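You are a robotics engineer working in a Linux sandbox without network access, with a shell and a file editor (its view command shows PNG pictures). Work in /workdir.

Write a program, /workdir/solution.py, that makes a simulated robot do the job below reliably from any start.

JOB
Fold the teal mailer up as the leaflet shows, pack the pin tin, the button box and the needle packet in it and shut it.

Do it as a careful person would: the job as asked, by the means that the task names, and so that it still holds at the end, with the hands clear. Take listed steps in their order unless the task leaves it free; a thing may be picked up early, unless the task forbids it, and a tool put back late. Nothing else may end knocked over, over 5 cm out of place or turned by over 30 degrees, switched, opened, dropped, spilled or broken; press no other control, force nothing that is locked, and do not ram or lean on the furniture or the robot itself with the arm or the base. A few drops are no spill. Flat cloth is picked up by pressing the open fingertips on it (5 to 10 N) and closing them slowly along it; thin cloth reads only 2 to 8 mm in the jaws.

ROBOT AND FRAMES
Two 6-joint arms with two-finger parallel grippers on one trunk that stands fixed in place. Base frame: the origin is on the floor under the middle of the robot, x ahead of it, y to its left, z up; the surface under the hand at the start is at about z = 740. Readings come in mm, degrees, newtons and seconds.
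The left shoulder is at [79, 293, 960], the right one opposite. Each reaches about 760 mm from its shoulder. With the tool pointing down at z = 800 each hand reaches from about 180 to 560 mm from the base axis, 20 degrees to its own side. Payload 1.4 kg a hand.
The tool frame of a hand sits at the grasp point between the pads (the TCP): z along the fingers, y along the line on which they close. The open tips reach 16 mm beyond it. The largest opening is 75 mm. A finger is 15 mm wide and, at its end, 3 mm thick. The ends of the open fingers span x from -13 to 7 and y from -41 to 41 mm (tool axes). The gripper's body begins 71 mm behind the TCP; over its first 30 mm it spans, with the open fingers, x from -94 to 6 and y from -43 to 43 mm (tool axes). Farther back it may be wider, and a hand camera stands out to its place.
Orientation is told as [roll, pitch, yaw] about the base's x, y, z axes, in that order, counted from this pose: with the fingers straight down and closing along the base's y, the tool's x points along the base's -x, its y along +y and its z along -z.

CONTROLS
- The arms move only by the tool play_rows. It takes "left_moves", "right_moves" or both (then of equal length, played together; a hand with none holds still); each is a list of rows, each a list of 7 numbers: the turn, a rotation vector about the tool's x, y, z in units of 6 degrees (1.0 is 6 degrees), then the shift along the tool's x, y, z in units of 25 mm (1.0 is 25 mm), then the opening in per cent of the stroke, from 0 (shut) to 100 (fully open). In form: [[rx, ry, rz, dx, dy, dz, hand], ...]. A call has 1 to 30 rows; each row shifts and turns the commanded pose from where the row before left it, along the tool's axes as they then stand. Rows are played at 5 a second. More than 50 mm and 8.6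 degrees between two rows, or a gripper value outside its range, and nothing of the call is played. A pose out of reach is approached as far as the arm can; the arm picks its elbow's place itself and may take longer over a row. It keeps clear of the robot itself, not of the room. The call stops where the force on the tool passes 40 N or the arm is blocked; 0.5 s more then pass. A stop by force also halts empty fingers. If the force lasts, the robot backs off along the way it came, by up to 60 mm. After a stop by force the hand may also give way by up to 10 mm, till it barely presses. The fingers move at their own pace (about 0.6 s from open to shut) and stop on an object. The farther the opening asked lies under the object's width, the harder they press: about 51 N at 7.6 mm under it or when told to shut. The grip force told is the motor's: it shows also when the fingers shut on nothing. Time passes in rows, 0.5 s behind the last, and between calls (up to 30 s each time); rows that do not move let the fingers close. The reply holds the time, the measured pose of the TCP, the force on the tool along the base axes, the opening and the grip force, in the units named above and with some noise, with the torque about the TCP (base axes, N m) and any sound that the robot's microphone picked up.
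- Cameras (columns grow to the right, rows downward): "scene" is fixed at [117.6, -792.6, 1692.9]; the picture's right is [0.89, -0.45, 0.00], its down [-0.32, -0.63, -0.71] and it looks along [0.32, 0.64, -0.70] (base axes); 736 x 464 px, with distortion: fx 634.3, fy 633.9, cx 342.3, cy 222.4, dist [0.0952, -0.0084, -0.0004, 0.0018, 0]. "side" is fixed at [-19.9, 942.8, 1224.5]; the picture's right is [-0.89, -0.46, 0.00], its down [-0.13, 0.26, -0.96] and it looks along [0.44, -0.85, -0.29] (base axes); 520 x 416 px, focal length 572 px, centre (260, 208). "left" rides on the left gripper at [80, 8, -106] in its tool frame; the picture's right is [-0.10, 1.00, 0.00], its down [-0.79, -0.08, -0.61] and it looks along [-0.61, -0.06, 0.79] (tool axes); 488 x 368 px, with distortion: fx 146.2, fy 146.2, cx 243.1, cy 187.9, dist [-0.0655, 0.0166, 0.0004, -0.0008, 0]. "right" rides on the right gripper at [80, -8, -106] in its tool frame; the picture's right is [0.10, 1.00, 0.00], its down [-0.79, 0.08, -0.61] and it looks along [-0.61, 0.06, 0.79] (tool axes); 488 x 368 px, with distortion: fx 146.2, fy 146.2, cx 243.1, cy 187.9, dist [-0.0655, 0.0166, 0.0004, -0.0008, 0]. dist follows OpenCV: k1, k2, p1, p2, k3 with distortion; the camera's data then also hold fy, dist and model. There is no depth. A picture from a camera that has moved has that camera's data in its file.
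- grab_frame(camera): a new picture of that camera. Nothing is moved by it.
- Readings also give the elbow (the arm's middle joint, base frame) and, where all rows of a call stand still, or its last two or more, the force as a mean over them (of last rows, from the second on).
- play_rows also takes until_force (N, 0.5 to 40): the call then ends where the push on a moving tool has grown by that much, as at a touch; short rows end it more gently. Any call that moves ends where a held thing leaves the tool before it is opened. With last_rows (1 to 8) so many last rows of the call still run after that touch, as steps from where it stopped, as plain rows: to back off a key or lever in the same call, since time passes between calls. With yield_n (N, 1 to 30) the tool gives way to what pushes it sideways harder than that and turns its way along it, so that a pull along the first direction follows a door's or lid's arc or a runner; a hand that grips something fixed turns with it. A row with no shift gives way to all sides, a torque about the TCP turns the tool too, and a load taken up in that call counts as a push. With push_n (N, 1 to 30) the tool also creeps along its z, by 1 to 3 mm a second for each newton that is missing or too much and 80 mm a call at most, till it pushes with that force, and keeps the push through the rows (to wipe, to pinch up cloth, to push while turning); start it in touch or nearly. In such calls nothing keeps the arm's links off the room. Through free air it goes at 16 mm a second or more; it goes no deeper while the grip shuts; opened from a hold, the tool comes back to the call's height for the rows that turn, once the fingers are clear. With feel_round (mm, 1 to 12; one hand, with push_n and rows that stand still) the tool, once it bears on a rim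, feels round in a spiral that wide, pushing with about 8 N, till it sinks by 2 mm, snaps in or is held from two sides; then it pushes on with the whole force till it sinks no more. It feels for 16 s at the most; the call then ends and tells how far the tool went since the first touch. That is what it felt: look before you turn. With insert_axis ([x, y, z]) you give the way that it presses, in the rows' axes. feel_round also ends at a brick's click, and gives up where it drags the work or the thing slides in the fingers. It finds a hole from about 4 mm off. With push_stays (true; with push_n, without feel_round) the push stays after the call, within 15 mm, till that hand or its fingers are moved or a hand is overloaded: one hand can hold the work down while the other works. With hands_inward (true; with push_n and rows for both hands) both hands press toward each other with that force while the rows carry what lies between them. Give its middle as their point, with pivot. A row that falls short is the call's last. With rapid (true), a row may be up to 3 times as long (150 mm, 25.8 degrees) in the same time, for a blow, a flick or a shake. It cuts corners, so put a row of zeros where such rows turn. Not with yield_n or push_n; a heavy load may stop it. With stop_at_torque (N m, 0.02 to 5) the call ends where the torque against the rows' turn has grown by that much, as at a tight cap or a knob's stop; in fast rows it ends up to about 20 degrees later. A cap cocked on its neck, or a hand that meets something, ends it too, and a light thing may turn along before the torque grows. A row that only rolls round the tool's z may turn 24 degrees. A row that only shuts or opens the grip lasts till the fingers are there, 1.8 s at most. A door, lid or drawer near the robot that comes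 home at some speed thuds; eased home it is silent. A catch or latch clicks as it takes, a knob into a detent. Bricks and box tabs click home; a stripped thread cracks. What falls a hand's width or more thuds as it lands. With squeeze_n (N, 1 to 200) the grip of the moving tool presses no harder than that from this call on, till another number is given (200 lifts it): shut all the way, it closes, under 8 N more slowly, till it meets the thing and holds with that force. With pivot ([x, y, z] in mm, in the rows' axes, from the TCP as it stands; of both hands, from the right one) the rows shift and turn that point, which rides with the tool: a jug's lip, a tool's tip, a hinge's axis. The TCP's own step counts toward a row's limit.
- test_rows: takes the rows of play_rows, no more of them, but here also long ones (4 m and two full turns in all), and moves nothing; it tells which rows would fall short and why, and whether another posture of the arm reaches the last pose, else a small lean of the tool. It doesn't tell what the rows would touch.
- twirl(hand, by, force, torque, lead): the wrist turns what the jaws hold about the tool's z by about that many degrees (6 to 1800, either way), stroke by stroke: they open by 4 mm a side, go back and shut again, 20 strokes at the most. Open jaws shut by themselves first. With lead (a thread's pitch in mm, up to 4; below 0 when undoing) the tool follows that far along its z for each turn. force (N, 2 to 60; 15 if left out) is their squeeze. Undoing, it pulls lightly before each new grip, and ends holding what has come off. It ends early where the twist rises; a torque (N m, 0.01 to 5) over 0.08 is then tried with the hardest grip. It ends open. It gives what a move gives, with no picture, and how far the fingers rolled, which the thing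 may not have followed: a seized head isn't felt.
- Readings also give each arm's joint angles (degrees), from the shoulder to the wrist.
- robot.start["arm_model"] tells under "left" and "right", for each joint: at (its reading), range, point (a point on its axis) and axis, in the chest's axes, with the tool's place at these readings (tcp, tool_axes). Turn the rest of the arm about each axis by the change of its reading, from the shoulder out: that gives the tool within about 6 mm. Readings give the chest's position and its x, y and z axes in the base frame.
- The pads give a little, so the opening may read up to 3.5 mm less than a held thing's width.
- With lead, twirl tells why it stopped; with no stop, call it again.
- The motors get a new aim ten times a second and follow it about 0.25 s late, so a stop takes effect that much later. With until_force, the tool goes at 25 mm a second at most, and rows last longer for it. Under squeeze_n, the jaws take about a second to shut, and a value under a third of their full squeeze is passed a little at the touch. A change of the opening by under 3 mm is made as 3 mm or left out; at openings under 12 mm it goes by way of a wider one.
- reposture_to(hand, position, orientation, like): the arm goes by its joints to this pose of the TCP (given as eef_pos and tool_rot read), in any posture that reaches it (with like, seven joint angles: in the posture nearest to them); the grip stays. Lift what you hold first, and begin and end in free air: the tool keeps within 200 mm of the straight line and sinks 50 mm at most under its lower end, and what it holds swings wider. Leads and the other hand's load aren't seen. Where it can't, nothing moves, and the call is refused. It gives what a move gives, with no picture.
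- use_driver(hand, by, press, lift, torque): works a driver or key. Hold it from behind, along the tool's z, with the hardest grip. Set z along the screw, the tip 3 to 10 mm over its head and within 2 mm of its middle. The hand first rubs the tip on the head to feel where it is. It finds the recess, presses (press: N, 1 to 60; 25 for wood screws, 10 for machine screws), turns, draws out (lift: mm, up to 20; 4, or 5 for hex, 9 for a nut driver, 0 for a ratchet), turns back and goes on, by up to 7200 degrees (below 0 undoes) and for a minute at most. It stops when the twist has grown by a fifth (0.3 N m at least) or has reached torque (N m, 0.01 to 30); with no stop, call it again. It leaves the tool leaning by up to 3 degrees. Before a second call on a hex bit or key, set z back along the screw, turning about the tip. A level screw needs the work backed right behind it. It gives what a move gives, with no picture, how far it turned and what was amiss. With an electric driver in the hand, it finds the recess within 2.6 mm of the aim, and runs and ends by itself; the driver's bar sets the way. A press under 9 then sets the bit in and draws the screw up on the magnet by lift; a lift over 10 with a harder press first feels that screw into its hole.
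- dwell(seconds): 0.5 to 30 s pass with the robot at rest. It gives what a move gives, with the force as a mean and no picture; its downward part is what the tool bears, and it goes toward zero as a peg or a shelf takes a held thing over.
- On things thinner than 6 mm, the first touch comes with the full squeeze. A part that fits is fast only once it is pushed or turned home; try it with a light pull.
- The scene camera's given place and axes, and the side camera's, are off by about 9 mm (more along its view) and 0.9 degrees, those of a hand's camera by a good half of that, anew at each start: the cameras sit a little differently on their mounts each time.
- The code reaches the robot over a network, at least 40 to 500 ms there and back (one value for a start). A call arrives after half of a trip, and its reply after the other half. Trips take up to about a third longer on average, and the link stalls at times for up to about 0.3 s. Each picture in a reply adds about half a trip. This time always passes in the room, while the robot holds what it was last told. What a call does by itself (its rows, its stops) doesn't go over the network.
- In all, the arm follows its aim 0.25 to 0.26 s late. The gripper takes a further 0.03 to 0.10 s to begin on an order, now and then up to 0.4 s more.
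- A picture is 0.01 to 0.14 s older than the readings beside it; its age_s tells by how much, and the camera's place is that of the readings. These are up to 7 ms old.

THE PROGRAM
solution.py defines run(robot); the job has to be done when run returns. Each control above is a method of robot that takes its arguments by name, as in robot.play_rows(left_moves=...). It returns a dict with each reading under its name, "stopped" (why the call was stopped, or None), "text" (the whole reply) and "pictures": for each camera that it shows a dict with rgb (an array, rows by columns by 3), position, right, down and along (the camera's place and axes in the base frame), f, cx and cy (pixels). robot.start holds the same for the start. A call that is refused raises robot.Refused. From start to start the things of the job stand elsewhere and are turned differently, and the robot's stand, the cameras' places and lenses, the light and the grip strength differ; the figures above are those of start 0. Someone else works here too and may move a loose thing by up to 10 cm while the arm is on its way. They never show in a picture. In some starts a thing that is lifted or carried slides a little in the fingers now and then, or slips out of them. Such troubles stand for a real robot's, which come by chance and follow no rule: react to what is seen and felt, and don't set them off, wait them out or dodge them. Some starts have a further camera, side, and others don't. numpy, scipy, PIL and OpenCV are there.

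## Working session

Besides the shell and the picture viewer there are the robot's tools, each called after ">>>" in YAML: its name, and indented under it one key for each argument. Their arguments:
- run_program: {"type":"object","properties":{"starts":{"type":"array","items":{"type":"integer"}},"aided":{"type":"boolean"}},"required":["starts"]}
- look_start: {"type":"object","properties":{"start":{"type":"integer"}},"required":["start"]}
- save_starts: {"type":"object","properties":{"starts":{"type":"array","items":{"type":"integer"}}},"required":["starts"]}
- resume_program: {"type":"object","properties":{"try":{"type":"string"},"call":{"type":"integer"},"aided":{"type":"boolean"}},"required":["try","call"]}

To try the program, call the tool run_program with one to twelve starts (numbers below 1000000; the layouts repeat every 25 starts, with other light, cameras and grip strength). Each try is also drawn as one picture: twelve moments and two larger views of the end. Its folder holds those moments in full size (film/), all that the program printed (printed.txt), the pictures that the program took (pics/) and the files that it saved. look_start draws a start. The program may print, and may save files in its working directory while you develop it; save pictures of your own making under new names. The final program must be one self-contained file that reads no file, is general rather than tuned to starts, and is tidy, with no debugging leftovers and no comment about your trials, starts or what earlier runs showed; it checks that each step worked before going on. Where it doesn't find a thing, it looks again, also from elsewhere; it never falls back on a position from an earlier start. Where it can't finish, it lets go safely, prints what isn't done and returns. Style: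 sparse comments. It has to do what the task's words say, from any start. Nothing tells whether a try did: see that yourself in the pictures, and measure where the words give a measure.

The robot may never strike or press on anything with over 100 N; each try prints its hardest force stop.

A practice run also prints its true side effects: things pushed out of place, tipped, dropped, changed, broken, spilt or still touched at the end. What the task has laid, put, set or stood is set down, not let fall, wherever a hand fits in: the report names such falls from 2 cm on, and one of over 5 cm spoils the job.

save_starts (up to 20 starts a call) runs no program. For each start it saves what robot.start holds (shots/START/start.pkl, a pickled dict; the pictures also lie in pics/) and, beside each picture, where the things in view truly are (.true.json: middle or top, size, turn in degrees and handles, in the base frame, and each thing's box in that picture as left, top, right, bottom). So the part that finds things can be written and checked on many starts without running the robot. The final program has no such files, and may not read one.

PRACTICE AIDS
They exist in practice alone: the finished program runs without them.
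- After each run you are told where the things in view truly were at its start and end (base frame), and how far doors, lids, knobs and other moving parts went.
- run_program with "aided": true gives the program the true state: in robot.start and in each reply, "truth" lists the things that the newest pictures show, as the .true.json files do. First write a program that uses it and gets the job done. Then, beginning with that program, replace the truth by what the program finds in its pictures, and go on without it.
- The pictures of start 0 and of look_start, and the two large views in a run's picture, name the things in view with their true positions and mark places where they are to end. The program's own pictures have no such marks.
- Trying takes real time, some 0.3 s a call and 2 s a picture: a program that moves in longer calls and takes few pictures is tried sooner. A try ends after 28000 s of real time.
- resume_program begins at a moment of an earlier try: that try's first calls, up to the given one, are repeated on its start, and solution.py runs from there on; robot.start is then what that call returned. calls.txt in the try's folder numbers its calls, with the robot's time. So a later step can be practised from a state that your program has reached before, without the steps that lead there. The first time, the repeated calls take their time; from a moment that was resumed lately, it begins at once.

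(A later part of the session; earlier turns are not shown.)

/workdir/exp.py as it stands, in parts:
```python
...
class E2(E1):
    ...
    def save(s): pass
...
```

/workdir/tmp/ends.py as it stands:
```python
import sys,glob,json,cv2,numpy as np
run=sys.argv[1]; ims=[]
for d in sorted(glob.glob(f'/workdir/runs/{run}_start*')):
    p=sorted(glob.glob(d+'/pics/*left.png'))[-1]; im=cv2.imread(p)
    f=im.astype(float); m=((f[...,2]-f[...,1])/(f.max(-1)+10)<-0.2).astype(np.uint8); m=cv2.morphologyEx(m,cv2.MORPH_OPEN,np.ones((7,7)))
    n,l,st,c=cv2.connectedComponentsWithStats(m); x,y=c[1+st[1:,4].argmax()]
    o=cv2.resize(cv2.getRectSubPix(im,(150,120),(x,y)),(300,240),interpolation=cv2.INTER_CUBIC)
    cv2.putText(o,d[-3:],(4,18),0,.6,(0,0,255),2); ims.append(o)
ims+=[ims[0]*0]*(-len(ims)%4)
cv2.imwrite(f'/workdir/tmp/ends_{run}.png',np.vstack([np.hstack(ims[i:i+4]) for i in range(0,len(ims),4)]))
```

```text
truly, at the end (base frame, mm): teal mailer middle [387.0, 9.0, 741.0], turned 105.0 degrees; pin tin middle [414.0, -12.0, 751.0], turned -75.0 degrees; teal mailer inside top [383.0, 8.0, 743.0], turned 105.0 degrees; button box middle [400.0, 42.0, 751.0], turned -75.0 degrees; needle packet middle [362.0, 5.0, 751.0], turned -74.0 degrees; ribbon reel middle [404.0, -445.0, 778.0], turned 0.0 degrees; ribbon reel middle [458.0, -445.0, 778.0], turned 0.0 degrees; teal mailer right wall top middle [367.0, 82.0, 797.0], turned to 89.9 degrees (shut 90.0, open 0.0); teal mailer right outer wall middle [366.0, 85.0, 769.0], turned to 89.5 degrees (shut 90.0, open 0.0); teal mailer right front ear middle [393.0, 89.0, 768.0], turned to 89.4 degrees (shut 90.0, open 0.0); teal mailer right inner wall middle [368.0, 78.0, 770.0], turned to 89.3 degrees (shut 90.0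, open 0.0); teal mailer right lid wing middle [369.0, 72.0, 775.0], turned to 93.5 degrees (shut 90.0, open 0.0); ribbon reel middle [512.0, -445.0, 778.0], turned 0.0 degrees; teal mailer right back ear middle [342.0, 75.0, 767.0], turned to 89.4 degrees (shut 90.0, open 0.0); reel holder middle [512.0, -445.0, 747.0], turned 0.0 degrees; ribbon reel middle [566.0, -445.0, 778.0], turned 0.0 degrees
truly, parts that move: teal mailer right front ear turns from 90 (shut) to 0 (open) degrees: -0 at the start, -27.9 to 152.3 on the way, 89.4 at the end; teal mailer front wall turns from 90 (shut) to 0 (open) degrees: 0 at the start, 0 to 146.5 on the way, 89.1 at the end; teal mailer left inner wall turns from 90 (shut) to 0 (open) degrees: -0 at the start, -0 to 112.1 on the way, 87.7 at the end; teal mailer right outer wall turns from 90 (shut) to 0 (open) degrees: -0 at the start, -0 to 90.5 on the way, 89.5 at the end; teal mailer right wall top turns from 90 (shut) to 0 (open) degrees: -0 at the start, -0 to 97.9 on the way, 89.9 at the end; teal mailer left wall top turns from 90 (shut) to 0 (open) degrees: -0 at the start, -0.1 to 99.1 on the way, 91.5 at the end; teal mailer right inner wall turns from 90 (shut) to 0 (open) degrees: -0 at the start, -0 to 109.5 on the way, 89.3 at the end; teal mailer left outer wall turns from 90 (shut) to 0 (open) degrees: -0 at the start, -0 to 90.5 on the way, 89.5 at the end
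The mailer is folded, packed and shut.

start 205: the program ran to its end; ended at 1231 s after 509 calls; force stops 0; side effects: none; picture: runs/102_start205/film.png
truly, at the start (base frame, mm): teal mailer middle [399.0, -184.0, 741.0], turned -25.0 degrees; pin tin middle [296.0, 61.0, 748.0], turned -51.0 degrees; teal mailer inside top [400.0, -180.0, 743.0], turned -25.0 degrees; button box middle [286.0, -37.0, 748.0], turned -134.0 degrees; needle packet middle [382.0, 109.0, 748.0], turned 174.0 degrees; teal mailer left front ear middle [282.0, -208.0, 741.0], turned to -0.0 degrees (shut 90.0, open 0.0); teal mailer front wall middle [367.0, -250.0, 741.0], turned to 0.0 degrees (shut 90.0, open 0.0); teal mailer left outer wall middle [303.0, -138.0, 741.0], turned to -0.0 degrees (shut 90.0, open 0.0); teal mailer left wall top middle [275.0, -125.0, 741.0], turned to -0.0 degrees (shut 90.0, open 0.0); teal mailer left inner wall middle [248.0, -112.0, 741.0], turned to -0.0 degrees (shut 90.0, open 0.0); teal mailer left back ear middle [344.0, -77.0, 741.0], turned to 0.0 degrees (shut 90.0, open 0.0); teal mailer right front ear middle [453.0, -290.0, 741.0], turned to -0.0 degrees (shut 90.0, open 0.0); teal mailer back wall middle [430.0, -117.0, 741.0], turned to -0.0 degrees (shut 90.0, open 0.0); teal mailer right outer wall middle [494.0, -229.0, 741.0], turned to -0.0 degrees (shut 90.0, open 0.0); teal mailer left lid wing middle [383.0, -14.0, 741.0], turned to 0.0 degrees (shut 90.0, open 0.0); teal mailer right wall top middle [522.0, -242.0, 741.0], turned to -0.0 degrees (shut 90.0, open 0.0)
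truly, at the end (base frame, mm): teal mailer middle [373.0, -61.0, 741.0], turned 108.0 degrees; pin tin middle [404.0, -82.0, 751.0], turned -71.0 degrees; teal mailer inside top [370.0, -62.0, 743.0], turned 108.0 degrees; button box middle [385.0, -26.0, 751.0], turned 111.0 degrees; needle packet middle [350.0, -66.0, 751.0], turned 109.0 degrees; ribbon reel middle [358.0, -545.0, 778.0], turned 0.0 degrees; ribbon reel middle [304.0, -545.0, 778.0], turned 0.0 degrees; ribbon reel middle [412.0, -545.0, 778.0], turned 0.0 degrees; teal mailer right wall top middle [351.0, 11.0, 796.0], turned to 92.4 degrees (shut 90.0, open 0.0); teal mailer right outer wall middle [350.0, 14.0, 769.0], turned to 89.5 degrees (shut 90.0, open 0.0); reel holder middle [412.0, -545.0, 747.0], turned 0.0 degrees; teal mailer right front ear middle [376.0, 19.0, 768.0], turned to 89.4 degrees (shut 90.0, open 0.0); ribbon reel middle [466.0, -545.0, 778.0], turned 0.0 degrees; teal mailer right inner wall middle [352.0, 7.0, 770.0], turned to 86.8 degrees (shut 90.0, open 0.0); teal mailer right lid wing middle [352.0, 2.0, 775.0], turned to 93.5 degrees (shut 90.0, open 0.0); teal mailer right back ear middle [326.0, 3.0, 767.0], turned to 89.4 degrees (shut 90.0, open 0.0)
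truly, parts that move: teal mailer left front ear turns from 90 (shut) to 0 (open) degrees: -0 at the start, -29.5 to 152.3 on the way, 89.4 at the end; teal mailer front wall turns from 90 (shut) to 0 (open) degrees: 0 at the start, 0 to 147.2 on the way, 89.1 at the end; teal mailer left outer wall turns from 90 (shut) to 0 (open) degrees: -0 at the start, -0.1 to 90.5 on the way, 89.5 at the end; teal mailer left wall top turns from 90 (shut) to 0 (open) degrees: -0 at the start, -0 to 98.9 on the way, 92.3 at the end; teal mailer left inner wall turns from 90 (shut) to 0 (open) degrees: -0 at the start, -0 to 111.7 on the way, 86.9 at the end; teal mailer left back ear turns from 90 (shut) to 0 (open) degrees: 0 at the start, -62.6 to 151.7 on the way, 89.4 at the end; teal mailer right front ear turns from 90 (shut) to 0 (open) degrees: -0 at the start, -29.5 to 155.9 on the way, 89.4 at the end; teal mailer back wall turns from 90 (shut) to 0 (open) degrees: -0 at the start, -0.2 to 156 on the way, 91.3 at the end
The mailer is folded, packed and shut.

start 206: the program ran to its end; ended at 1226 s after 514 calls; force stops 0; side effects: none; picture: runs/102_start206/film.png
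truly, at the start (base frame, mm): teal mailer middle [311.0, -58.0, 741.0], turned -109.0 degrees; pin tin middle [265.0, 148.0, 748.0], turned -134.0 degrees; teal mailer inside top [315.0, -59.0, 743.0], turned -109.0 degrees; button box middle [557.0, 130.0, 748.0], turned 106.0 degrees; needle packet middle [479.0, 113.0, 748.0], turned -138.0 degrees; teal mailer front wall middle [241.0, -33.0, 741.0], turned to 0.0 degrees (shut 90.0, open 0.0); teal mailer right front ear middle [211.0, -123.0, 741.0], turned to -0.0 degrees (shut 90.0, open 0.0); teal mailer right outer wall middle [276.0, -158.0, 741.0], turned to -0.0 degrees (shut 90.0, open 0.0); teal mailer left front ear middle [274.0, 56.0, 741.0], turned to -0.0 degrees (shut 90.0, open 0.0); teal mailer back wall middle [381.0, -82.0, 741.0], turned to -0.0 degrees (shut 90.0, open 0.0); teal mailer left outer wall middle [346.0, 43.0, 741.0], turned to -0.0 degrees (shut 90.0, open 0.0); teal mailer right wall top middle [266.0, -187.0, 741.0], turned to -0.0 degrees (shut 90.0, open 0.0); teal mailer right back ear middle [348.0, -171.0, 741.0], turned to 0.0 degrees (shut 90.0, open 0.0); teal mailer left wall top middle [356.0, 72.0, 741.0], turned to -0.0 degrees (shut 90.0, open 0.0); teal mailer left back ear middle [411.0, 8.0, 741.0], turned to 0.0 degrees (shut 90.0, open 0.0); teal mailer right inner wall middle [256.0, -215.0, 741.0], turned to -0.0 degrees (shut 90.0, open 0.0)
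truly, at the end (base frame, mm): teal mailer middle [389.0, -18.0, 741.0], turned 105.0 degrees; pin tin middle [417.0, -42.0, 751.0], turned -75.0 degrees; teal mailer inside top [386.0, -19.0, 743.0], turned 105.0 degrees; button box middle [400.0, 16.0, 751.0], turned 106.0 degrees; needle packet middle [365.0, -24.0, 751.0], turned -74.0 degrees; ribbon reel middle [308.0, -495.0, 778.0], turned 0.0 degrees; ribbon reel middle [362.0, -495.0, 778.0], turned 0.0 degrees; ribbon reel middle [254.0, -495.0, 778.0], turned 0.0 degrees; ribbon reel middle [416.0, -495.0, 778.0], turned 0.0 degrees; reel holder middle [362.0, -495.0, 747.0], turned 0.0 degrees; teal mailer right wall top middle [370.0, 54.0, 796.0], turned to 91.3 degrees (shut 90.0, open 0.0); ribbon reel middle [470.0, -495.0, 778.0], turned 0.0 degrees; teal mailer right outer wall middle [369.0, 58.0, 769.0], turned to 89.5 degrees (shut 90.0, open 0.0); teal mailer right front ear middle [396.0, 61.0, 768.0], turned to 89.4 degrees (shut 90.0, open 0.0); teal mailer right inner wall middle [371.0, 51.0, 770.0], turned to 88.0 degrees (shut 90.0, open 0.0); teal mailer right lid wing middle [371.0, 45.0, 775.0], turned to 93.9 degrees (shut 90.0, open 0.0)
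truly, parts that move: teal mailer front wall turns from 90 (shut) to 0 (open) degrees: 0 at the start, 0 to 147.1 on the way, 89.1 at the end; teal mailer right front ear turns from 90 (shut) to 0 (open) degrees: -0 at the start, -28.7 to 156.2 on the way, 89.4 at the end; teal mailer right outer wall turns from 90 (shut) to 0 (open) degrees: -0 at the start, -0 to 90.5 on the way, 89.5 at the end; teal mailer left front ear turns from 90 (shut) to 0 (open) degrees: -0 at the start, -28.7 to 158 on the way, 89.4 at the end; teal mailer back wall turns from 90 (shut) to 0 (open) degrees: -0 at the start, -0.1 to 156.8 on the way, 91.3 at the end; teal mailer left outer wall turns from 90 (shut) to 0 (open) degrees: -0 at the start, -0 to 90.5 on the way, 89.5 at the end; teal mailer right wall top turns from 90 (shut) to 0 (open) degrees: -0 at the start, -0 to 97.7 on the way, 91.3 at the end; teal mailer right back ear turns from 90 (shut) to 0 (open) degrees: 0 at the start, -65.4 to 153.5 on the way, 89.4 at the end
The mailer is folded, packed and shut.

start 207: the program ran to its end; ended at 1366 s after 494 calls; force stops 0; side effects: none; picture: runs/102_start207/film.png
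truly, at the start (base frame, mm): teal mailer middle [447.0, -123.0, 741.0], turned -91.0 degrees; pin tin middle [559.0, 164.0, 748.0], turned 76.0 degrees; teal mailer inside top [451.0, -123.0, 743.0], turned -91.0 degrees; button box middle [554.0, 65.0, 748.0], turned 162.0 degrees; needle packet middle [635.0, 152.0, 748.0], turned -76.0 degrees; teal mailer front wall middle [373.0, -121.0, 741.0], turned to 0.0 degrees (shut 90.0, open 0.0); teal mailer right front ear middle [372.0, -216.0, 741.0], turned to -0.0 degrees (shut 90.0, open 0.0); teal mailer left front ear middle [377.0, -27.0, 741.0], turned to -0.0 degrees (shut 90.0, open 0.0); teal mailer right outer wall middle [444.0, -229.0, 741.0], turned to -0.0 degrees (shut 90.0, open 0.0); teal mailer left inner wall middle [451.0, 44.0, 741.0], turned to -0.0 degrees (shut 90.0, open 0.0); teal mailer right wall top middle [444.0, -260.0, 741.0], turned to -0.0 degrees (shut 90.0, open 0.0); teal mailer left wall top middle [450.0, 14.0, 741.0], turned to -0.0 degrees (shut 90.0, open 0.0); teal mailer left outer wall middle [449.0, -17.0, 741.0], turned to -0.0 degrees (shut 90.0, open 0.0); teal mailer right inner wall middle [443.0, -290.0, 741.0], turned to -0.0 degrees (shut 90.0, open 0.0); teal mailer back wall middle [521.0, -125.0, 741.0], turned to -0.0 degrees (shut 90.0, open 0.0); teal mailer right back ear middle [517.0, -220.0, 741.0], turned to 0.0 degrees (shut 90.0, open 0.0)
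truly, at the end (base frame, mm): teal mailer middle [387.0, -31.0, 741.0], turned 106.0 degrees; pin tin middle [414.0, -50.0, 751.0], turned -73.0 degrees; teal mailer inside top [384.0, -32.0, 743.0], turned 106.0 degrees; button box middle [399.0, 3.0, 751.0], turned 108.0 degrees; needle packet middle [364.0, -40.0, 751.0], turned 106.0 degrees; ribbon reel middle [404.0, -495.0, 778.0], turned 0.0 degrees; ribbon reel middle [458.0, -495.0, 778.0], turned 0.0 degrees; teal mailer right wall top middle [366.0, 41.0, 796.0], turned to 91.3 degrees (shut 90.0, open 0.0); teal mailer right outer wall middle [365.0, 44.0, 769.0], turned to 89.5 degrees (shut 90.0, open 0.0); teal mailer right front ear middle [392.0, 49.0, 768.0], turned to 89.4 degrees (shut 90.0, open 0.0); teal mailer right inner wall middle [367.0, 37.0, 770.0], turned to 88.0 degrees (shut 90.0, open 0.0); teal mailer right lid wing middle [368.0, 31.0, 775.0], turned to 94.1 degrees (shut 90.0, open 0.0); teal mailer right back ear middle [341.0, 34.0, 767.0], turned to 89.4 degrees (shut 90.0, open 0.0); ribbon reel middle [512.0, -495.0, 778.0], turned 0.0 degrees; reel holder middle [512.0, -495.0, 747.0], turned 0.0 degrees; ribbon reel middle [566.0, -495.0, 778.0], turned 0.0 degrees
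truly, parts that move: teal mailer front wall turns from 90 (shut) to 0 (open) degrees: 0 at the start, 0 to 146.8 on the way, 89.1 at the end; teal mailer right front ear turns from 90 (shut) to 0 (open) degrees: -0 at the start, -27.9 to 153.4 on the way, 89.4 at the end; teal mailer left front ear turns from 90 (shut) to 0 (open) degrees: -0 at the start, -27.9 to 157.1 on the way, 89.4 at the end; teal mailer right outer wall turns from 90 (shut) to 0 (open) degrees: -0 at the start, -0 to 90.5 on the way, 89.5 at the end; teal mailer left inner wall turns from 90 (shut) to 0 (open) degrees: -0 at the start, -0 to 111 on the way, 86.1 at the end; teal mailer right wall top turns from 90 (shut) to 0 (open) degrees: -0 at the start, -0 to 99.2 on the way, 91.3 at the end; teal mailer left wall top turns from 90 (shut) to 0 (open) degrees: -0 at the start, -0 to 99.1 on the way, 93.2 at the end; teal mailer left outer wall turns from 90 (shut) to 0 (open) degrees: -0 at the start, -0 to 90.5 on the way, 89.5 at the end
The mailer is folded, packed and shut.
```

```bash
cd /workdir && cp cand_102.py good_102.py && python tmp/ends.py 102; cmp solution.py good_102.py
```

```text
(no output)
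```

View /workdir/tmp/ends_102.png

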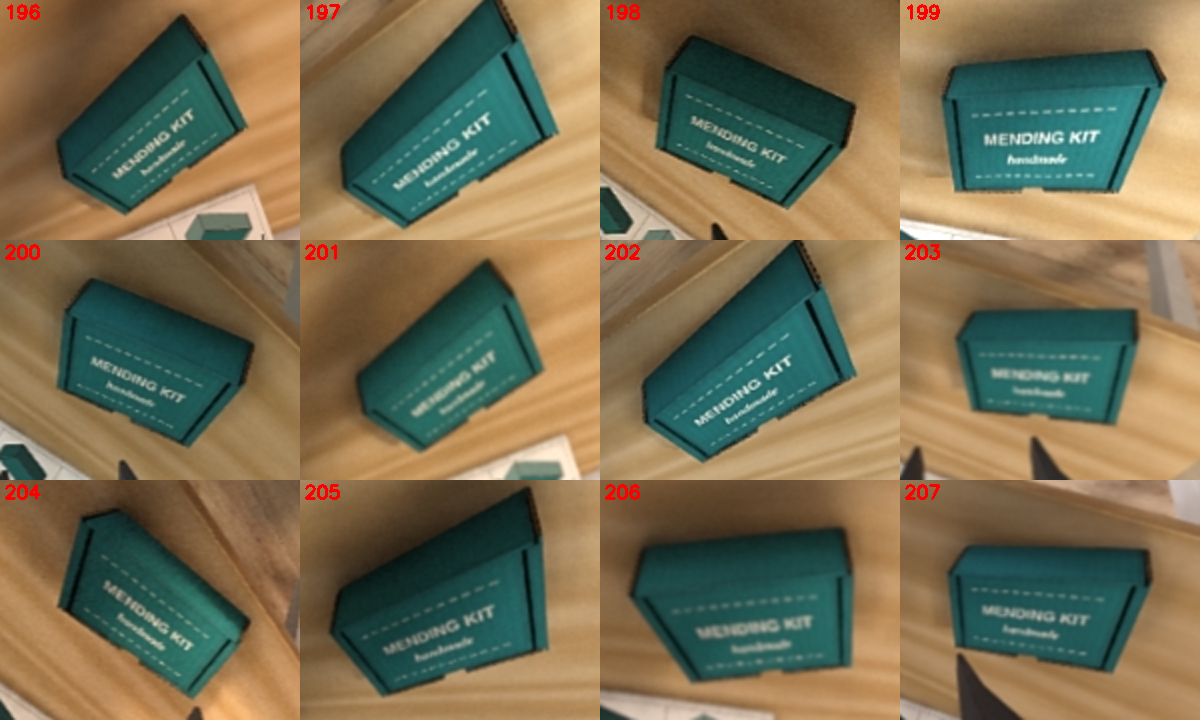

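```bash
cd /workdir && ls runs/102_start198 | head; head -3 runs/102_start198/calls.txt | cut -c1-300; grep -n -i -E "left the tool|slip|thud|stopp" runs/102_start198/calls.txt runs/102_start202/calls.txt | cut -c1-200 | head; cat runs/102_start198/printed.txt | head -5; ls runs/102_start202/pics | head -50 | tr '\n' ' '
```

```text
calls.txt
film
film.png
pics
printed.txt
solution.py
1 2.6 s play_rows
2 5.2 s play_rows
3 5.5 s grab_frame
Could not pack the needle packet: the fingers do not hold the needle packet.
The mailer is folded, packed and shut.
000_left.json 000_left.png 000_right.json 000_right.png 000_scene.json 000_scene.png 000_side.json 000_side.png 003_right.json 003_right.png 004_left.json 004_left.png 009_right.json 009_right.png 011_right.json 011_right.png 014_right.json 014_right.png 017_right.json 017_right.png 019_right.json 019_right.png 022_right.json 022_right.png 026_left.json 026_left.png 028_left.json 028_left.png 031_left.json 031_left.png 034_left.json 034_left.png 036_left.json 036_left.png 039_left.json 039_left.png 041_left.json 041_left.png 044_left.json 044_left.png 058_left.json 058_left.png 060_left.json 060_left.png 068_left.json 068_left.png 076_left.json 076_left.png 083_left.json 083_left.png 
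```

```bash
cd /workdir && ls runs/102_start198/pics | grep left.png | tail -32 | tr '\n' ' '; python - <<'EOF'
from PIL import Image, ImageDraw
import glob
def sheet(files,out):
    W,H=366,276
    im=Image.new('RGB',(W*4,H*((len(files)+3)//4)))
    for i,f in enumerate(files):
        p=Image.open(f).convert('RGB').resize((W,H)); ImageDraw.Draw(p).text((4,4),f.split('/')[1][4:]+' '+f.split('/')[-1],fill='red'); im.paste(p,(W*(i%4),H*(i//4)))
    im.save(out)
a=[f'runs/102_start202/pics/{n:03d}_left.png' for n in (44,58,60,68)]
b=sorted(glob.glob('runs/102_start198/pics/*_left.png'))[-16:-8]
sheet(a+b,'tmp/slips_102.png')
EOF
```

```text
306_left.png 314_left.png 327_left.png 347_left.png 363_left.png 408_left.png 410_left.png 416_left.png 422_left.png 425_left.png 427_left.png 433_left.png 440_left.png 449_left.png 455_left.png 457_left.png 469_left.png 471_left.png 473_left.png 475_left.png 478_left.png 480_left.png 486_left.png 492_left.png 494_left.png 538_left.png 540_left.png 552_left.png 558_left.png 561_left.png 573_left.png 590_left.png 
```

View /workdir/tmp/slips_102.png

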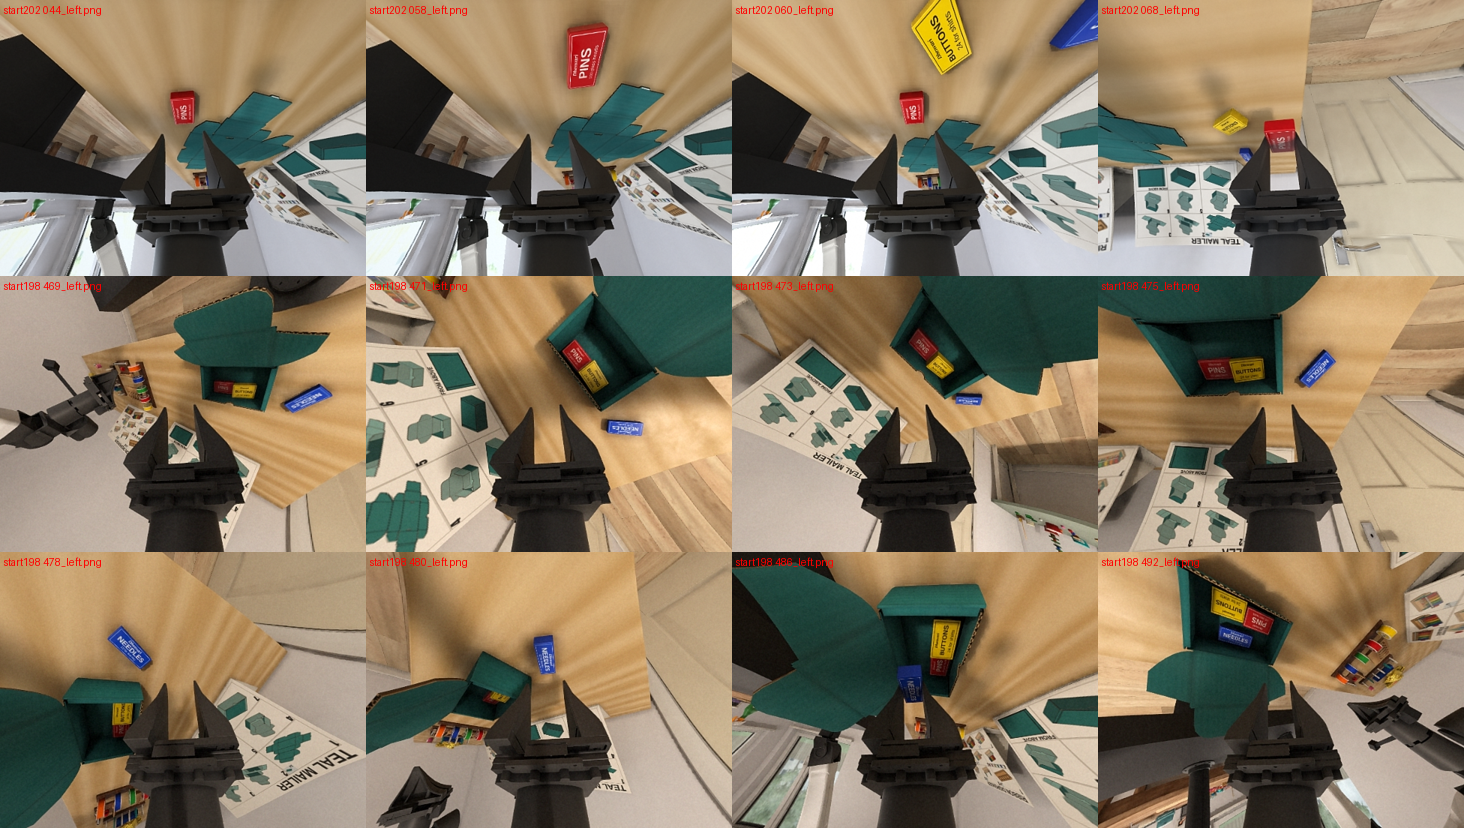

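```bash
cd /workdir && sed -n 43,59p runs/102_start202/calls.txt | tr '\n' ';'; echo; sed -n 456,470p runs/102_start198/calls.txt | tr '\n' ';'; echo; sed -n 480,487p runs/102_start198/calls.txt | tr '\n' ';'; echo; sed -n 60,69p runs/102_start202/calls.txt | tr '\n' ';'
```

```text
43 112.8 s play_rows;44 115.9 s play_rows;45 115.9 s grab_frame;46 118.7 s play_rows;47 118.8 s grab_frame;48 121.4 s play_rows;49 122.8 s play_rows;50 124.7 s play_rows;51 126.1 s play_rows;52 130.9 s play_rows;53 131.0 s grab_frame;54 132.8 s play_rows;55 134.0 s play_rows;56 135.6 s play_rows;57 137.0 s play_rows;58 138.6 s play_rows;59 142.4 s play_rows;
456 1173.1 s play_rows;457 1174.9 s play_rows;458 1177.3 s play_rows;459 1179.1 s play_rows;460 1179.4 s grab_frame;461 1183.8 s play_rows;462 1184.1 s grab_frame;463 1196.7 s play_rows;464 1198.7 s play_rows;465 1201.7 s play_rows;466 1203.7 s play_rows;467 1205.6 s play_rows;468 1207.4 s play_rows;469 1209.8 s play_rows;470 1213.2 s play_rows;
480 1244.7 s play_rows;481 1249.8 s play_rows;482 1250.0 s grab_frame;483 1253.8 s play_rows;484 1254.1 s grab_frame;485 1260.4 s play_rows;486 1262.4 s play_rows;487 1264.2 s play_rows;
60 142.5 s grab_frame;61 145.2 s play_rows;62 146.6 s play_rows;63 148.4 s play_rows;64 149.8 s play_rows;65 153.4 s play_rows;66 153.5 s grab_frame;67 155.5 s play_rows;68 156.7 s play_rows;69 158.3 s play_rows;
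```

>>> run_program:
  starts: [208,209,210,211,212,213,214,215,216,217,218,219]

```text
start 208: the program ran to its end; ended at 1188 s after 475 calls; force stops 0; side effects: none; picture: runs/103_start208/film.png
truly, at the start (base frame, mm): teal mailer middle [470.0, -118.0, 741.0], turned 152.0 degrees; pin tin middle [471.0, 161.0, 748.0], turned 65.0 degrees; teal mailer inside top [468.0, -121.0, 743.0], turned 152.0 degrees; button box middle [434.0, 274.0, 748.0], turned -117.0 degrees; needle packet middle [710.0, 260.0, 748.0], turned 23.0 degrees; teal mailer right inner wall middle [323.0, -39.0, 741.0], turned to -0.0 degrees (shut 90.0, open 0.0); teal mailer right wall top middle [349.0, -53.0, 741.0], turned to -0.0 degrees (shut 90.0, open 0.0); teal mailer right outer wall middle [376.0, -68.0, 741.0], turned to -0.0 degrees (shut 90.0, open 0.0); teal mailer right back ear middle [352.0, -137.0, 741.0], turned to 0.0 degrees (shut 90.0, open 0.0); teal mailer right front ear middle [420.0, -9.0, 741.0], turned to -0.0 degrees (shut 90.0, open 0.0); teal mailer right lid wing middle [324.0, -206.0, 741.0], turned to 0.0 degrees (shut 90.0, open 0.0); teal mailer back wall middle [435.0, -183.0, 741.0], turned to -0.0 degrees (shut 90.0, open 0.0); teal mailer lid middle [401.0, -247.0, 741.0], turned to -0.0 degrees (shut 90.0, open 0.0); teal mailer front wall middle [505.0, -53.0, 741.0], turned to 0.0 degrees (shut 90.0, open 0.0); teal mailer tuck flap middle [369.0, -307.0, 741.0], turned to -0.0 degrees (shut 90.0, open 0.0); teal mailer left back ear middle [519.0, -226.0, 741.0], turned to 0.0 degrees (shut 90.0, open 0.0)
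truly, at the end (base frame, mm): teal mailer middle [422.0, 67.0, 741.0], turned 106.0 degrees; pin tin middle [450.0, 42.0, 751.0], turned 105.0 degrees; teal mailer inside top [418.0, 66.0, 743.0], turned 106.0 degrees; button box middle [436.0, 100.0, 751.0], turned 107.0 degrees; needle packet middle [401.0, 63.0, 751.0], turned -74.0 degrees; ribbon reel middle [454.0, -395.0, 778.0], turned 0.0 degrees; teal mailer right wall top middle [401.0, 140.0, 796.0], turned to 92.5 degrees (shut 90.0, open 0.0); teal mailer right outer wall middle [400.0, 143.0, 769.0], turned to 89.5 degrees (shut 90.0, open 0.0); teal mailer right back ear middle [376.0, 132.0, 767.0], turned to 89.4 degrees (shut 90.0, open 0.0); teal mailer right inner wall middle [402.0, 136.0, 770.0], turned to 86.7 degrees (shut 90.0, open 0.0); teal mailer right lid wing middle [403.0, 130.0, 775.0], turned to 93.3 degrees (shut 90.0, open 0.0); teal mailer right front ear middle [427.0, 147.0, 768.0], turned to 89.4 degrees (shut 90.0, open 0.0); ribbon reel middle [508.0, -395.0, 778.0], turned 0.0 degrees; teal mailer lid middle [422.0, 67.0, 795.0], turned to 90.9 degrees (shut 90.0, open 0.0); ribbon reel middle [562.0, -395.0, 778.0], turned 0.0 degrees; teal mailer back wall middle [378.0, 55.0, 769.0], turned to 91.3 degrees (shut 90.0, open 0.0)
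truly, parts that move: teal mailer right inner wall turns from 90 (shut) to 0 (open) degrees: -0 at the start, -0 to 112.7 on the way, 86.7 at the end; teal mailer right wall top turns from 90 (shut) to 0 (open) degrees: -0 at the start, -0 to 98.6 on the way, 92.5 at the end; teal mailer right outer wall turns from 90 (shut) to 0 (open) degrees: -0 at the start, -0.2 to 90.5 on the way, 89.5 at the end; teal mailer right back ear turns from 90 (shut) to 0 (open) degrees: 0 at the start, -55.2 to 152 on the way, 89.4 at the end; teal mailer right front ear turns from 90 (shut) to 0 (open) degrees: -0 at the start, -22 to 150.9 on the way, 89.4 at the end; teal mailer right lid wing turns from 90 (shut) to 0 (open) degrees: 0 at the start, 0 to 157 on the way, 93.3 at the end; teal mailer back wall turns from 90 (shut) to 0 (open) degrees: -0 at the start, -0.1 to 153.8 on the way, 91.3 at the end; teal mailer lid turns from 90 (shut) to 0 (open) degrees: -0 at the start, -94.9 to 91.5 on the way, 90.9 at the end
The mailer is folded, packed and shut.

start 209: the program ran to its end; ended at 1244 s after 493 calls; force stops 0; side effects: none; picture: runs/103_start209/film.png
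truly, at the start (base frame, mm): teal mailer middle [365.0, -244.0, 741.0], turned 118.0 degrees; pin tin middle [501.0, 20.0, 748.0], turned -77.0 degrees; teal mailer inside top [361.0, -246.0, 743.0], turned 118.0 degrees; button box middle [406.0, -28.0, 748.0], turned 75.0 degrees; needle packet middle [312.0, 29.0, 748.0], turned 97.0 degrees; teal mailer back wall middle [299.0, -278.0, 741.0], turned to -0.0 degrees (shut 90.0, open 0.0); teal mailer lid middle [235.0, -312.0, 741.0], turned to -0.0 degrees (shut 90.0, open 0.0); teal mailer right back ear middle [257.0, -193.0, 741.0], turned to 0.0 degrees (shut 90.0, open 0.0); teal mailer right lid wing middle [195.0, -235.0, 741.0], turned to 0.0 degrees (shut 90.0, open 0.0); teal mailer left back ear middle [345.0, -361.0, 741.0], turned to 0.0 degrees (shut 90.0, open 0.0); teal mailer right outer wall middle [316.0, -150.0, 741.0], turned to -0.0 degrees (shut 90.0, open 0.0); teal mailer left lid wing middle [275.0, -388.0, 741.0], turned to 0.0 degrees (shut 90.0, open 0.0); teal mailer left outer wall middle [414.0, -338.0, 741.0], turned to -0.0 degrees (shut 90.0, open 0.0); teal mailer tuck flap middle [174.0, -344.0, 741.0], turned to -0.0 degrees (shut 90.0, open 0.0); teal mailer right wall top middle [301.0, -123.0, 741.0], turned to -0.0 degrees (shut 90.0, open 0.0); teal mailer front wall middle [430.0, -210.0, 741.0], turned to 0.0 degrees (shut 90.0, open 0.0)
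truly, at the end (base frame, mm): teal mailer middle [373.0, -61.0, 741.0], turned 108.0 degrees; pin tin middle [400.0, -82.0, 751.0], turned -72.0 degrees; teal mailer inside top [369.0, -62.0, 743.0], turned 108.0 degrees; button box middle [382.0, -26.0, 751.0], turned 108.0 degrees; needle packet middle [349.0, -65.0, 751.0], turned 109.0 degrees; ribbon reel middle [358.0, -545.0, 778.0], turned 0.0 degrees; ribbon reel middle [304.0, -545.0, 778.0], turned 0.0 degrees; ribbon reel middle [412.0, -545.0, 778.0], turned 0.0 degrees; teal mailer right wall top middle [350.0, 10.0, 796.0], turned to 92.3 degrees (shut 90.0, open 0.0); teal mailer right outer wall middle [349.0, 14.0, 769.0], turned to 89.5 degrees (shut 90.0, open 0.0); teal mailer right front ear middle [375.0, 19.0, 768.0], turned to 89.4 degrees (shut 90.0, open 0.0); reel holder middle [412.0, -545.0, 747.0], turned 0.0 degrees; ribbon reel middle [466.0, -545.0, 778.0], turned 0.0 degrees; teal mailer right inner wall middle [351.0, 7.0, 770.0], turned to 86.9 degrees (shut 90.0, open 0.0); teal mailer right lid wing middle [352.0, 1.0, 775.0], turned to 94.4 degrees (shut 90.0, open 0.0); teal mailer right back ear middle [325.0, 2.0, 767.0], turned to 89.4 degrees (shut 90.0, open 0.0)
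truly, parts that move: teal mailer back wall turns from 90 (shut) to 0 (open) degrees: -0 at the start, -0.1 to 156 on the way, 91.3 at the end; teal mailer lid turns from 90 (shut) to 0 (open) degrees: -0 at the start, -92.6 to 91.5 on the way, 90.9 at the end; teal mailer right back ear turns from 90 (shut) to 0 (open) degrees: 0 at the start, -62.6 to 150.3 on the way, 89.4 at the end; teal mailer right lid wing turns from 90 (shut) to 0 (open) degrees: 0 at the start, 0 to 158.8 on the way, 94.4 at the end; teal mailer left back ear turns from 90 (shut) to 0 (open) degrees: 0 at the start, -62.6 to 150.2 on the way, 89.4 at the end; teal mailer right outer wall turns from 90 (shut) to 0 (open) degrees: -0 at the start, -0 to 90.5 on the way, 89.5 at the end; teal mailer left lid wing turns from 90 (shut) to 0 (open) degrees: 0 at the start, -1.3 to 157.9 on the way, 93.8 at the end; teal mailer left outer wall turns from 90 (shut) to 0 (open) degrees: -0 at the start, -0 to 90.5 on the way, 89.5 at the end
The mailer is folded, packed and shut.

start 210: the program ran to its end; ended at 1150 s after 481 calls; force stops 0; side effects: none; picture: runs/103_start210/film.png
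truly, at the start (base frame, mm): teal mailer middle [388.0, -100.0, 741.0], turned 113.0 degrees; pin tin middle [315.0, 134.0, 748.0], turned 119.0 degrees; teal mailer inside top [384.0, -101.0, 743.0], turned 113.0 degrees; button box middle [391.0, 140.0, 748.0], turned -92.0 degrees; needle packet middle [627.0, 169.0, 748.0], turned -75.0 degrees; teal mailer right inner wall middle [324.0, 54.0, 741.0], turned to 0.0 degrees (shut 90.0, open 0.0); teal mailer back wall middle [319.0, -128.0, 741.0], turned to -0.0 degrees (shut 90.0, open 0.0); teal mailer lid middle [253.0, -156.0, 741.0], turned to -0.0 degrees (shut 90.0, open 0.0); teal mailer right wall top middle [336.0, 27.0, 741.0], turned to -0.0 degrees (shut 90.0, open 0.0); teal mailer left back ear middle [357.0, -215.0, 741.0], turned to 0.0 degrees (shut 90.0, open 0.0); teal mailer right back ear middle [285.0, -40.0, 741.0], turned to 0.0 degrees (shut 90.0, open 0.0); teal mailer left lid wing middle [286.0, -236.0, 741.0], turned to 0.0 degrees (shut 90.0, open 0.0); teal mailer right lid wing middle [220.0, -76.0, 741.0], turned to 0.0 degrees (shut 90.0, open 0.0); teal mailer right front ear middle [419.0, 16.0, 741.0], turned to -0.0 degrees (shut 90.0, open 0.0); teal mailer right outer wall middle [347.0, -2.0, 741.0], turned to -0.0 degrees (shut 90.0, open 0.0); teal mailer tuck flap middle [189.0, -182.0, 741.0], turned to -0.0 degrees (shut 90.0, open 0.0)
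truly, at the end (base frame, mm): teal mailer middle [383.0, -20.0, 741.0], turned 104.0 degrees; pin tin middle [410.0, -41.0, 751.0], turned 105.0 degrees; teal mailer inside top [380.0, -21.0, 743.0], turned 104.0 degrees; button box middle [397.0, 13.0, 751.0], turned -76.0 degrees; needle packet middle [360.0, -25.0, 751.0], turned -76.0 degrees; ribbon reel middle [354.0, -495.0, 778.0], turned 0.0 degrees; ribbon reel middle [408.0, -495.0, 778.0], turned 0.0 degrees; teal mailer right wall top middle [365.0, 53.0, 796.0], turned to 91.8 degrees (shut 90.0, open 0.0); ribbon reel middle [462.0, -495.0, 778.0], turned 0.0 degrees; teal mailer right outer wall middle [364.0, 56.0, 769.0], turned to 89.5 degrees (shut 90.0, open 0.0); teal mailer right front ear middle [391.0, 59.0, 768.0], turned to 89.4 degrees (shut 90.0, open 0.0); teal mailer right inner wall middle [366.0, 49.0, 770.0], turned to 87.4 degrees (shut 90.0, open 0.0); teal mailer right lid wing middle [366.0, 43.0, 775.0], turned to 93.7 degrees (shut 90.0, open 0.0); teal mailer right back ear middle [340.0, 46.0, 767.0], turned to 89.4 degrees (shut 90.0, open 0.0); reel holder middle [462.0, -495.0, 747.0], turned 0.0 degrees; ribbon reel middle [516.0, -495.0, 778.0], turned 0.0 degrees
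truly, parts that move: teal mailer right inner wall turns from 90 (shut) to 0 (open) degrees: 0 at the start, 0 to 110.9 on the way, 87.4 at the end; teal mailer back wall turns from 90 (shut) to 0 (open) degrees: -0 at the start, -0.1 to 154.8 on the way, 91.3 at the end; teal mailer lid turns from 90 (shut) to 0 (open) degrees: -0 at the start, -93.3 to 91.5 on the way, 90.9 at the end; teal mailer right wall top turns from 90 (shut) to 0 (open) degrees: -0 at the start, -0 to 99.2 on the way, 91.8 at the end; teal mailer left back ear turns from 90 (shut) to 0 (open) degrees: 0 at the start, -58.7 to 148.6 on the way, 89.4 at the end; teal mailer right back ear turns from 90 (shut) to 0 (open) degrees: 0 at the start, -58.7 to 152.2 on the way, 89.4 at the end; teal mailer left lid wing turns from 90 (shut) to 0 (open) degrees: 0 at the start, -1.2 to 156.6 on the way, 93.1 at the end; teal mailer right lid wing turns from 90 (shut) to 0 (open) degrees: 0 at the start, 0 to 157.8 on the way, 93.7 at the end
The mailer is folded, packed and shut.

start 211: the program ran to its end; ended at 1195 s after 485 calls; force stops 0; side effects: none; picture: runs/103_start211/film.png
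truly, at the start (base frame, mm): teal mailer middle [499.0, -168.0, 741.0], turned 163.0 degrees; pin tin middle [420.0, 9.0, 748.0], turned -71.0 degrees; teal mailer inside top [498.0, -172.0, 743.0], turned 163.0 degrees; button box middle [669.0, 85.0, 748.0], turned 61.0 degrees; needle packet middle [543.0, -24.0, 748.0], turned 9.0 degrees; teal mailer right back ear middle [387.0, -209.0, 741.0], turned to 0.0 degrees (shut 90.0, open 0.0); teal mailer right wall top middle [368.0, -128.0, 741.0], turned to -0.0 degrees (shut 90.0, open 0.0); teal mailer right inner wall middle [340.0, -119.0, 741.0], turned to -0.0 degrees (shut 90.0, open 0.0); teal mailer right outer wall middle [398.0, -137.0, 741.0], turned to -0.0 degrees (shut 90.0, open 0.0); teal mailer right lid wing middle [373.0, -283.0, 741.0], turned to 0.0 degrees (shut 90.0, open 0.0); teal mailer back wall middle [478.0, -239.0, 741.0], turned to -0.0 degrees (shut 90.0, open 0.0); teal mailer right front ear middle [430.0, -71.0, 741.0], turned to -0.0 degrees (shut 90.0, open 0.0); teal mailer lid middle [456.0, -308.0, 741.0], turned to -0.0 degrees (shut 90.0, open 0.0); teal mailer tuck flap middle [436.0, -374.0, 741.0], turned to -0.0 degrees (shut 90.0, open 0.0); teal mailer front wall middle [521.0, -98.0, 741.0], turned to 0.0 degrees (shut 90.0, open 0.0); teal mailer left back ear middle [569.0, -265.0, 741.0], turned to 0.0 degrees (shut 90.0, open 0.0)
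truly, at the end (base frame, mm): teal mailer middle [377.0, -54.0, 741.0], turned 107.0 degrees; pin tin middle [407.0, -75.0, 751.0], turned -72.0 degrees; teal mailer inside top [373.0, -55.0, 743.0], turned 107.0 degrees; button box middle [389.0, -20.0, 751.0], turned -71.0 degrees; needle packet middle [357.0, -59.0, 751.0], turned -72.0 degrees; ribbon reel middle [404.0, -545.0, 778.0], turned 0.0 degrees; teal mailer right wall top middle [355.0, 18.0, 796.0], turned to 90.7 degrees (shut 90.0, open 0.0); ribbon reel middle [458.0, -545.0, 778.0], turned 0.0 degrees; teal mailer right outer wall middle [354.0, 21.0, 769.0], turned to 89.5 degrees (shut 90.0, open 0.0); teal mailer right front ear middle [380.0, 26.0, 768.0], turned to 89.4 degrees (shut 90.0, open 0.0); teal mailer right inner wall middle [356.0, 14.0, 770.0], turned to 88.5 degrees (shut 90.0, open 0.0); teal mailer right lid wing middle [356.0, 8.0, 775.0], turned to 94.5 degrees (shut 90.0, open 0.0); teal mailer right back ear middle [330.0, 10.0, 767.0], turned to 89.4 degrees (shut 90.0, open 0.0); ribbon reel middle [512.0, -545.0, 778.0], turned 0.0 degrees; reel holder middle [512.0, -545.0, 747.0], turned 0.0 degrees; teal mailer lid middle [377.0, -54.0, 795.0], turned to 90.8 degrees (shut 90.0, open 0.0)
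truly, parts that move: teal mailer right back ear turns from 90 (shut) to 0 (open) degrees: 0 at the start, -60.6 to 154.3 on the way, 89.4 at the end; teal mailer right wall top turns from 90 (shut) to 0 (open) degrees: -0 at the start, -0 to 98.9 on the way, 90.7 at the end; teal mailer right inner wall turns from 90 (shut) to 0 (open) degrees: -0 at the start, -0 to 110.7 on the way, 88.5 at the end; teal mailer right outer wall turns from 90 (shut) to 0 (open) degrees: -0 at the start, -0.1 to 90.5 on the way, 89.5 at the end; teal mailer right lid wing turns from 90 (shut) to 0 (open) degrees: 0 at the start, -0.7 to 159 on the way, 94.5 at the end; teal mailer back wall turns from 90 (shut) to 0 (open) degrees: -0 at the start, -0.1 to 155.4 on the way, 91.4 at the end; teal mailer right front ear turns from 90 (shut) to 0 (open) degrees: -0 at the start, -25.2 to 152.7 on the way, 89.4 at the end; teal mailer lid turns from 90 (shut) to 0 (open) degrees: -0 at the start, -91 to 91.5 on the way, 90.8 at the end
The mailer is folded, packed and shut.

start 212: the program ran to its end; ended at 1593 s after 581 calls; force stops 0; side effects: none; picture: runs/103_start212/film.png
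truly, at the start (base frame, mm): teal mailer middle [339.0, -94.0, 741.0], turned 18.0 degrees; pin tin middle [256.0, 205.0, 748.0], turned 168.0 degrees; teal mailer inside top [338.0, -90.0, 743.0], turned 18.0 degrees; button box middle [457.0, 92.0, 748.0], turned -173.0 degrees; needle packet middle [479.0, 186.0, 748.0], turned 85.0 degrees; teal mailer back wall middle [316.0, -23.0, 741.0], turned to -0.0 degrees (shut 90.0, open 0.0); teal mailer left outer wall middle [238.0, -126.0, 741.0], turned to -0.0 degrees (shut 90.0, open 0.0); teal mailer front wall middle [362.0, -164.0, 741.0], turned to 0.0 degrees (shut 90.0, open 0.0); teal mailer left back ear middle [226.0, -54.0, 741.0], turned to 0.0 degrees (shut 90.0, open 0.0); teal mailer left front ear middle [271.0, -192.0, 741.0], turned to -0.0 degrees (shut 90.0, open 0.0); teal mailer left wall top middle [209.0, -136.0, 741.0], turned to -0.0 degrees (shut 90.0, open 0.0); teal mailer right outer wall middle [440.0, -61.0, 741.0], turned to -0.0 degrees (shut 90.0, open 0.0); teal mailer right back ear middle [407.0, 5.0, 741.0], turned to 0.0 degrees (shut 90.0, open 0.0); teal mailer lid middle [294.0, 46.0, 741.0], turned to -0.0 degrees (shut 90.0, open 0.0); teal mailer right front ear middle [452.0, -133.0, 741.0], turned to -0.0 degrees (shut 90.0, open 0.0); teal mailer left lid wing middle [211.0, 19.0, 741.0], turned to 0.0 degrees (shut 90.0, open 0.0)
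truly, at the end (base frame, mm): teal mailer middle [375.0, 12.0, 741.0], turned 105.0 degrees; pin tin middle [403.0, -12.0, 751.0], turned 106.0 degrees; teal mailer inside top [371.0, 11.0, 743.0], turned 105.0 degrees; button box middle [390.0, 41.0, 751.0], turned 106.0 degrees; needle packet middle [348.0, 10.0, 751.0], turned -76.0 degrees; ribbon reel middle [308.0, -445.0, 778.0], turned 0.0 degrees; ribbon reel middle [362.0, -445.0, 778.0], turned 0.0 degrees; ribbon reel middle [254.0, -445.0, 778.0], turned 0.0 degrees; ribbon reel middle [416.0, -445.0, 778.0], turned 0.0 degrees; reel holder middle [362.0, -445.0, 747.0], turned 0.0 degrees; ribbon reel middle [470.0, -445.0, 778.0], turned 0.0 degrees; teal mailer right wall top middle [355.0, 84.0, 796.0], turned to 92.1 degrees (shut 90.0, open 0.0); teal mailer right outer wall middle [354.0, 87.0, 769.0], turned to 89.5 degrees (shut 90.0, open 0.0); teal mailer right front ear middle [381.0, 91.0, 768.0], turned to 89.4 degrees (shut 90.0, open 0.0); teal mailer right inner wall middle [356.0, 80.0, 770.0], turned to 87.2 degrees (shut 90.0, open 0.0); teal mailer right lid wing middle [357.0, 75.0, 775.0], turned to 94.0 degrees (shut 90.0, open 0.0)
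truly, parts that move: teal mailer back wall turns from 90 (shut) to 0 (open) degrees: -0 at the start, -0.1 to 151.8 on the way, 91.3 at the end; teal mailer left outer wall turns from 90 (shut) to 0 (open) degrees: -0 at the start, -0 to 90.5 on the way, 89.5 at the end; teal mailer front wall turns from 90 (shut) to 0 (open) degrees: 0 at the start, -0.1 to 144.7 on the way, 89.1 at the end; teal mailer left back ear turns from 90 (shut) to 0 (open) degrees: 0 at the start, -48.4 to 152 on the way, 89.4 at the end; teal mailer left front ear turns from 90 (shut) to 0 (open) degrees: -0 at the start, -23.5 to 156.1 on the way, 89.4 at the end; teal mailer left wall top turns from 90 (shut) to 0 (open) degrees: -0 at the start, -0.2 to 99 on the way, 92.3 at the end; teal mailer right outer wall turns from 90 (shut) to 0 (open) degrees: -0 at the start, -0.1 to 90.6 on the way, 89.5 at the end; teal mailer right back ear turns from 90 (shut) to 0 (open) degrees: 0 at the start, -48.4 to 155.9 on the way, 89.4 at the end
Could not put the needle packet aside: the needle packet has been moved.
The mailer is folded, packed and shut.

start 213: the program ran to its end; ended at 1482 s after 548 calls; force stops 0; side effects: none; picture: runs/103_start213/film.png
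truly, at the start (base frame, mm): teal mailer middle [372.0, -227.0, 741.0], turned -80.0 degrees; pin tin middle [310.0, 81.0, 748.0], turned 11.0 degrees; teal mailer inside top [376.0, -226.0, 743.0], turned -80.0 degrees; button box middle [549.0, 19.0, 748.0], turned 29.0 degrees; needle packet middle [404.0, 145.0, 748.0], turned -84.0 degrees; teal mailer front wall middle [300.0, -240.0, 741.0], turned to 0.0 degrees (shut 90.0, open 0.0); teal mailer left front ear middle [284.0, -146.0, 741.0], turned to -0.0 degrees (shut 90.0, open 0.0); teal mailer left outer wall middle [353.0, -122.0, 741.0], turned to -0.0 degrees (shut 90.0, open 0.0); teal mailer right front ear middle [318.0, -333.0, 741.0], turned to -0.0 degrees (shut 90.0, open 0.0); teal mailer left inner wall middle [342.0, -62.0, 741.0], turned to -0.0 degrees (shut 90.0, open 0.0); teal mailer back wall middle [445.0, -213.0, 741.0], turned to -0.0 degrees (shut 90.0, open 0.0); teal mailer right outer wall middle [391.0, -331.0, 741.0], turned to -0.0 degrees (shut 90.0, open 0.0); teal mailer left wall top middle [348.0, -92.0, 741.0], turned to -0.0 degrees (shut 90.0, open 0.0); teal mailer left back ear middle [427.0, -120.0, 741.0], turned to 0.0 degrees (shut 90.0, open 0.0); teal mailer right wall top middle [396.0, -361.0, 741.0], turned to -0.0 degrees (shut 90.0, open 0.0); teal mailer right back ear middle [460.0, -307.0, 741.0], turned to 0.0 degrees (shut 90.0, open 0.0)
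truly, at the end (base frame, mm): teal mailer middle [390.0, -16.0, 741.0], turned 105.0 degrees; pin tin middle [415.0, -37.0, 751.0], turned -75.0 degrees; teal mailer inside top [386.0, -17.0, 743.0], turned 105.0 degrees; button box middle [402.0, 16.0, 751.0], turned -75.0 degrees; needle packet middle [366.0, -22.0, 751.0], turned 106.0 degrees; ribbon reel middle [358.0, -495.0, 778.0], turned 0.0 degrees; ribbon reel middle [304.0, -495.0, 778.0], turned 0.0 degrees; ribbon reel middle [412.0, -495.0, 778.0], turned 0.0 degrees; teal mailer right wall top middle [370.0, 57.0, 796.0], turned to 90.6 degrees (shut 90.0, open 0.0); reel holder middle [412.0, -495.0, 747.0], turned 0.0 degrees; ribbon reel middle [466.0, -495.0, 778.0], turned 0.0 degrees; teal mailer right outer wall middle [369.0, 60.0, 769.0], turned to 89.5 degrees (shut 90.0, open 0.0); teal mailer right front ear middle [396.0, 64.0, 768.0], turned to 89.4 degrees (shut 90.0, open 0.0); teal mailer right inner wall middle [371.0, 53.0, 770.0], turned to 88.7 degrees (shut 90.0, open 0.0); teal mailer right lid wing middle [371.0, 47.0, 775.0], turned to 93.9 degrees (shut 90.0, open 0.0); teal mailer right back ear middle [345.0, 50.0, 767.0], turned to 89.4 degrees (shut 90.0, open 0.0)
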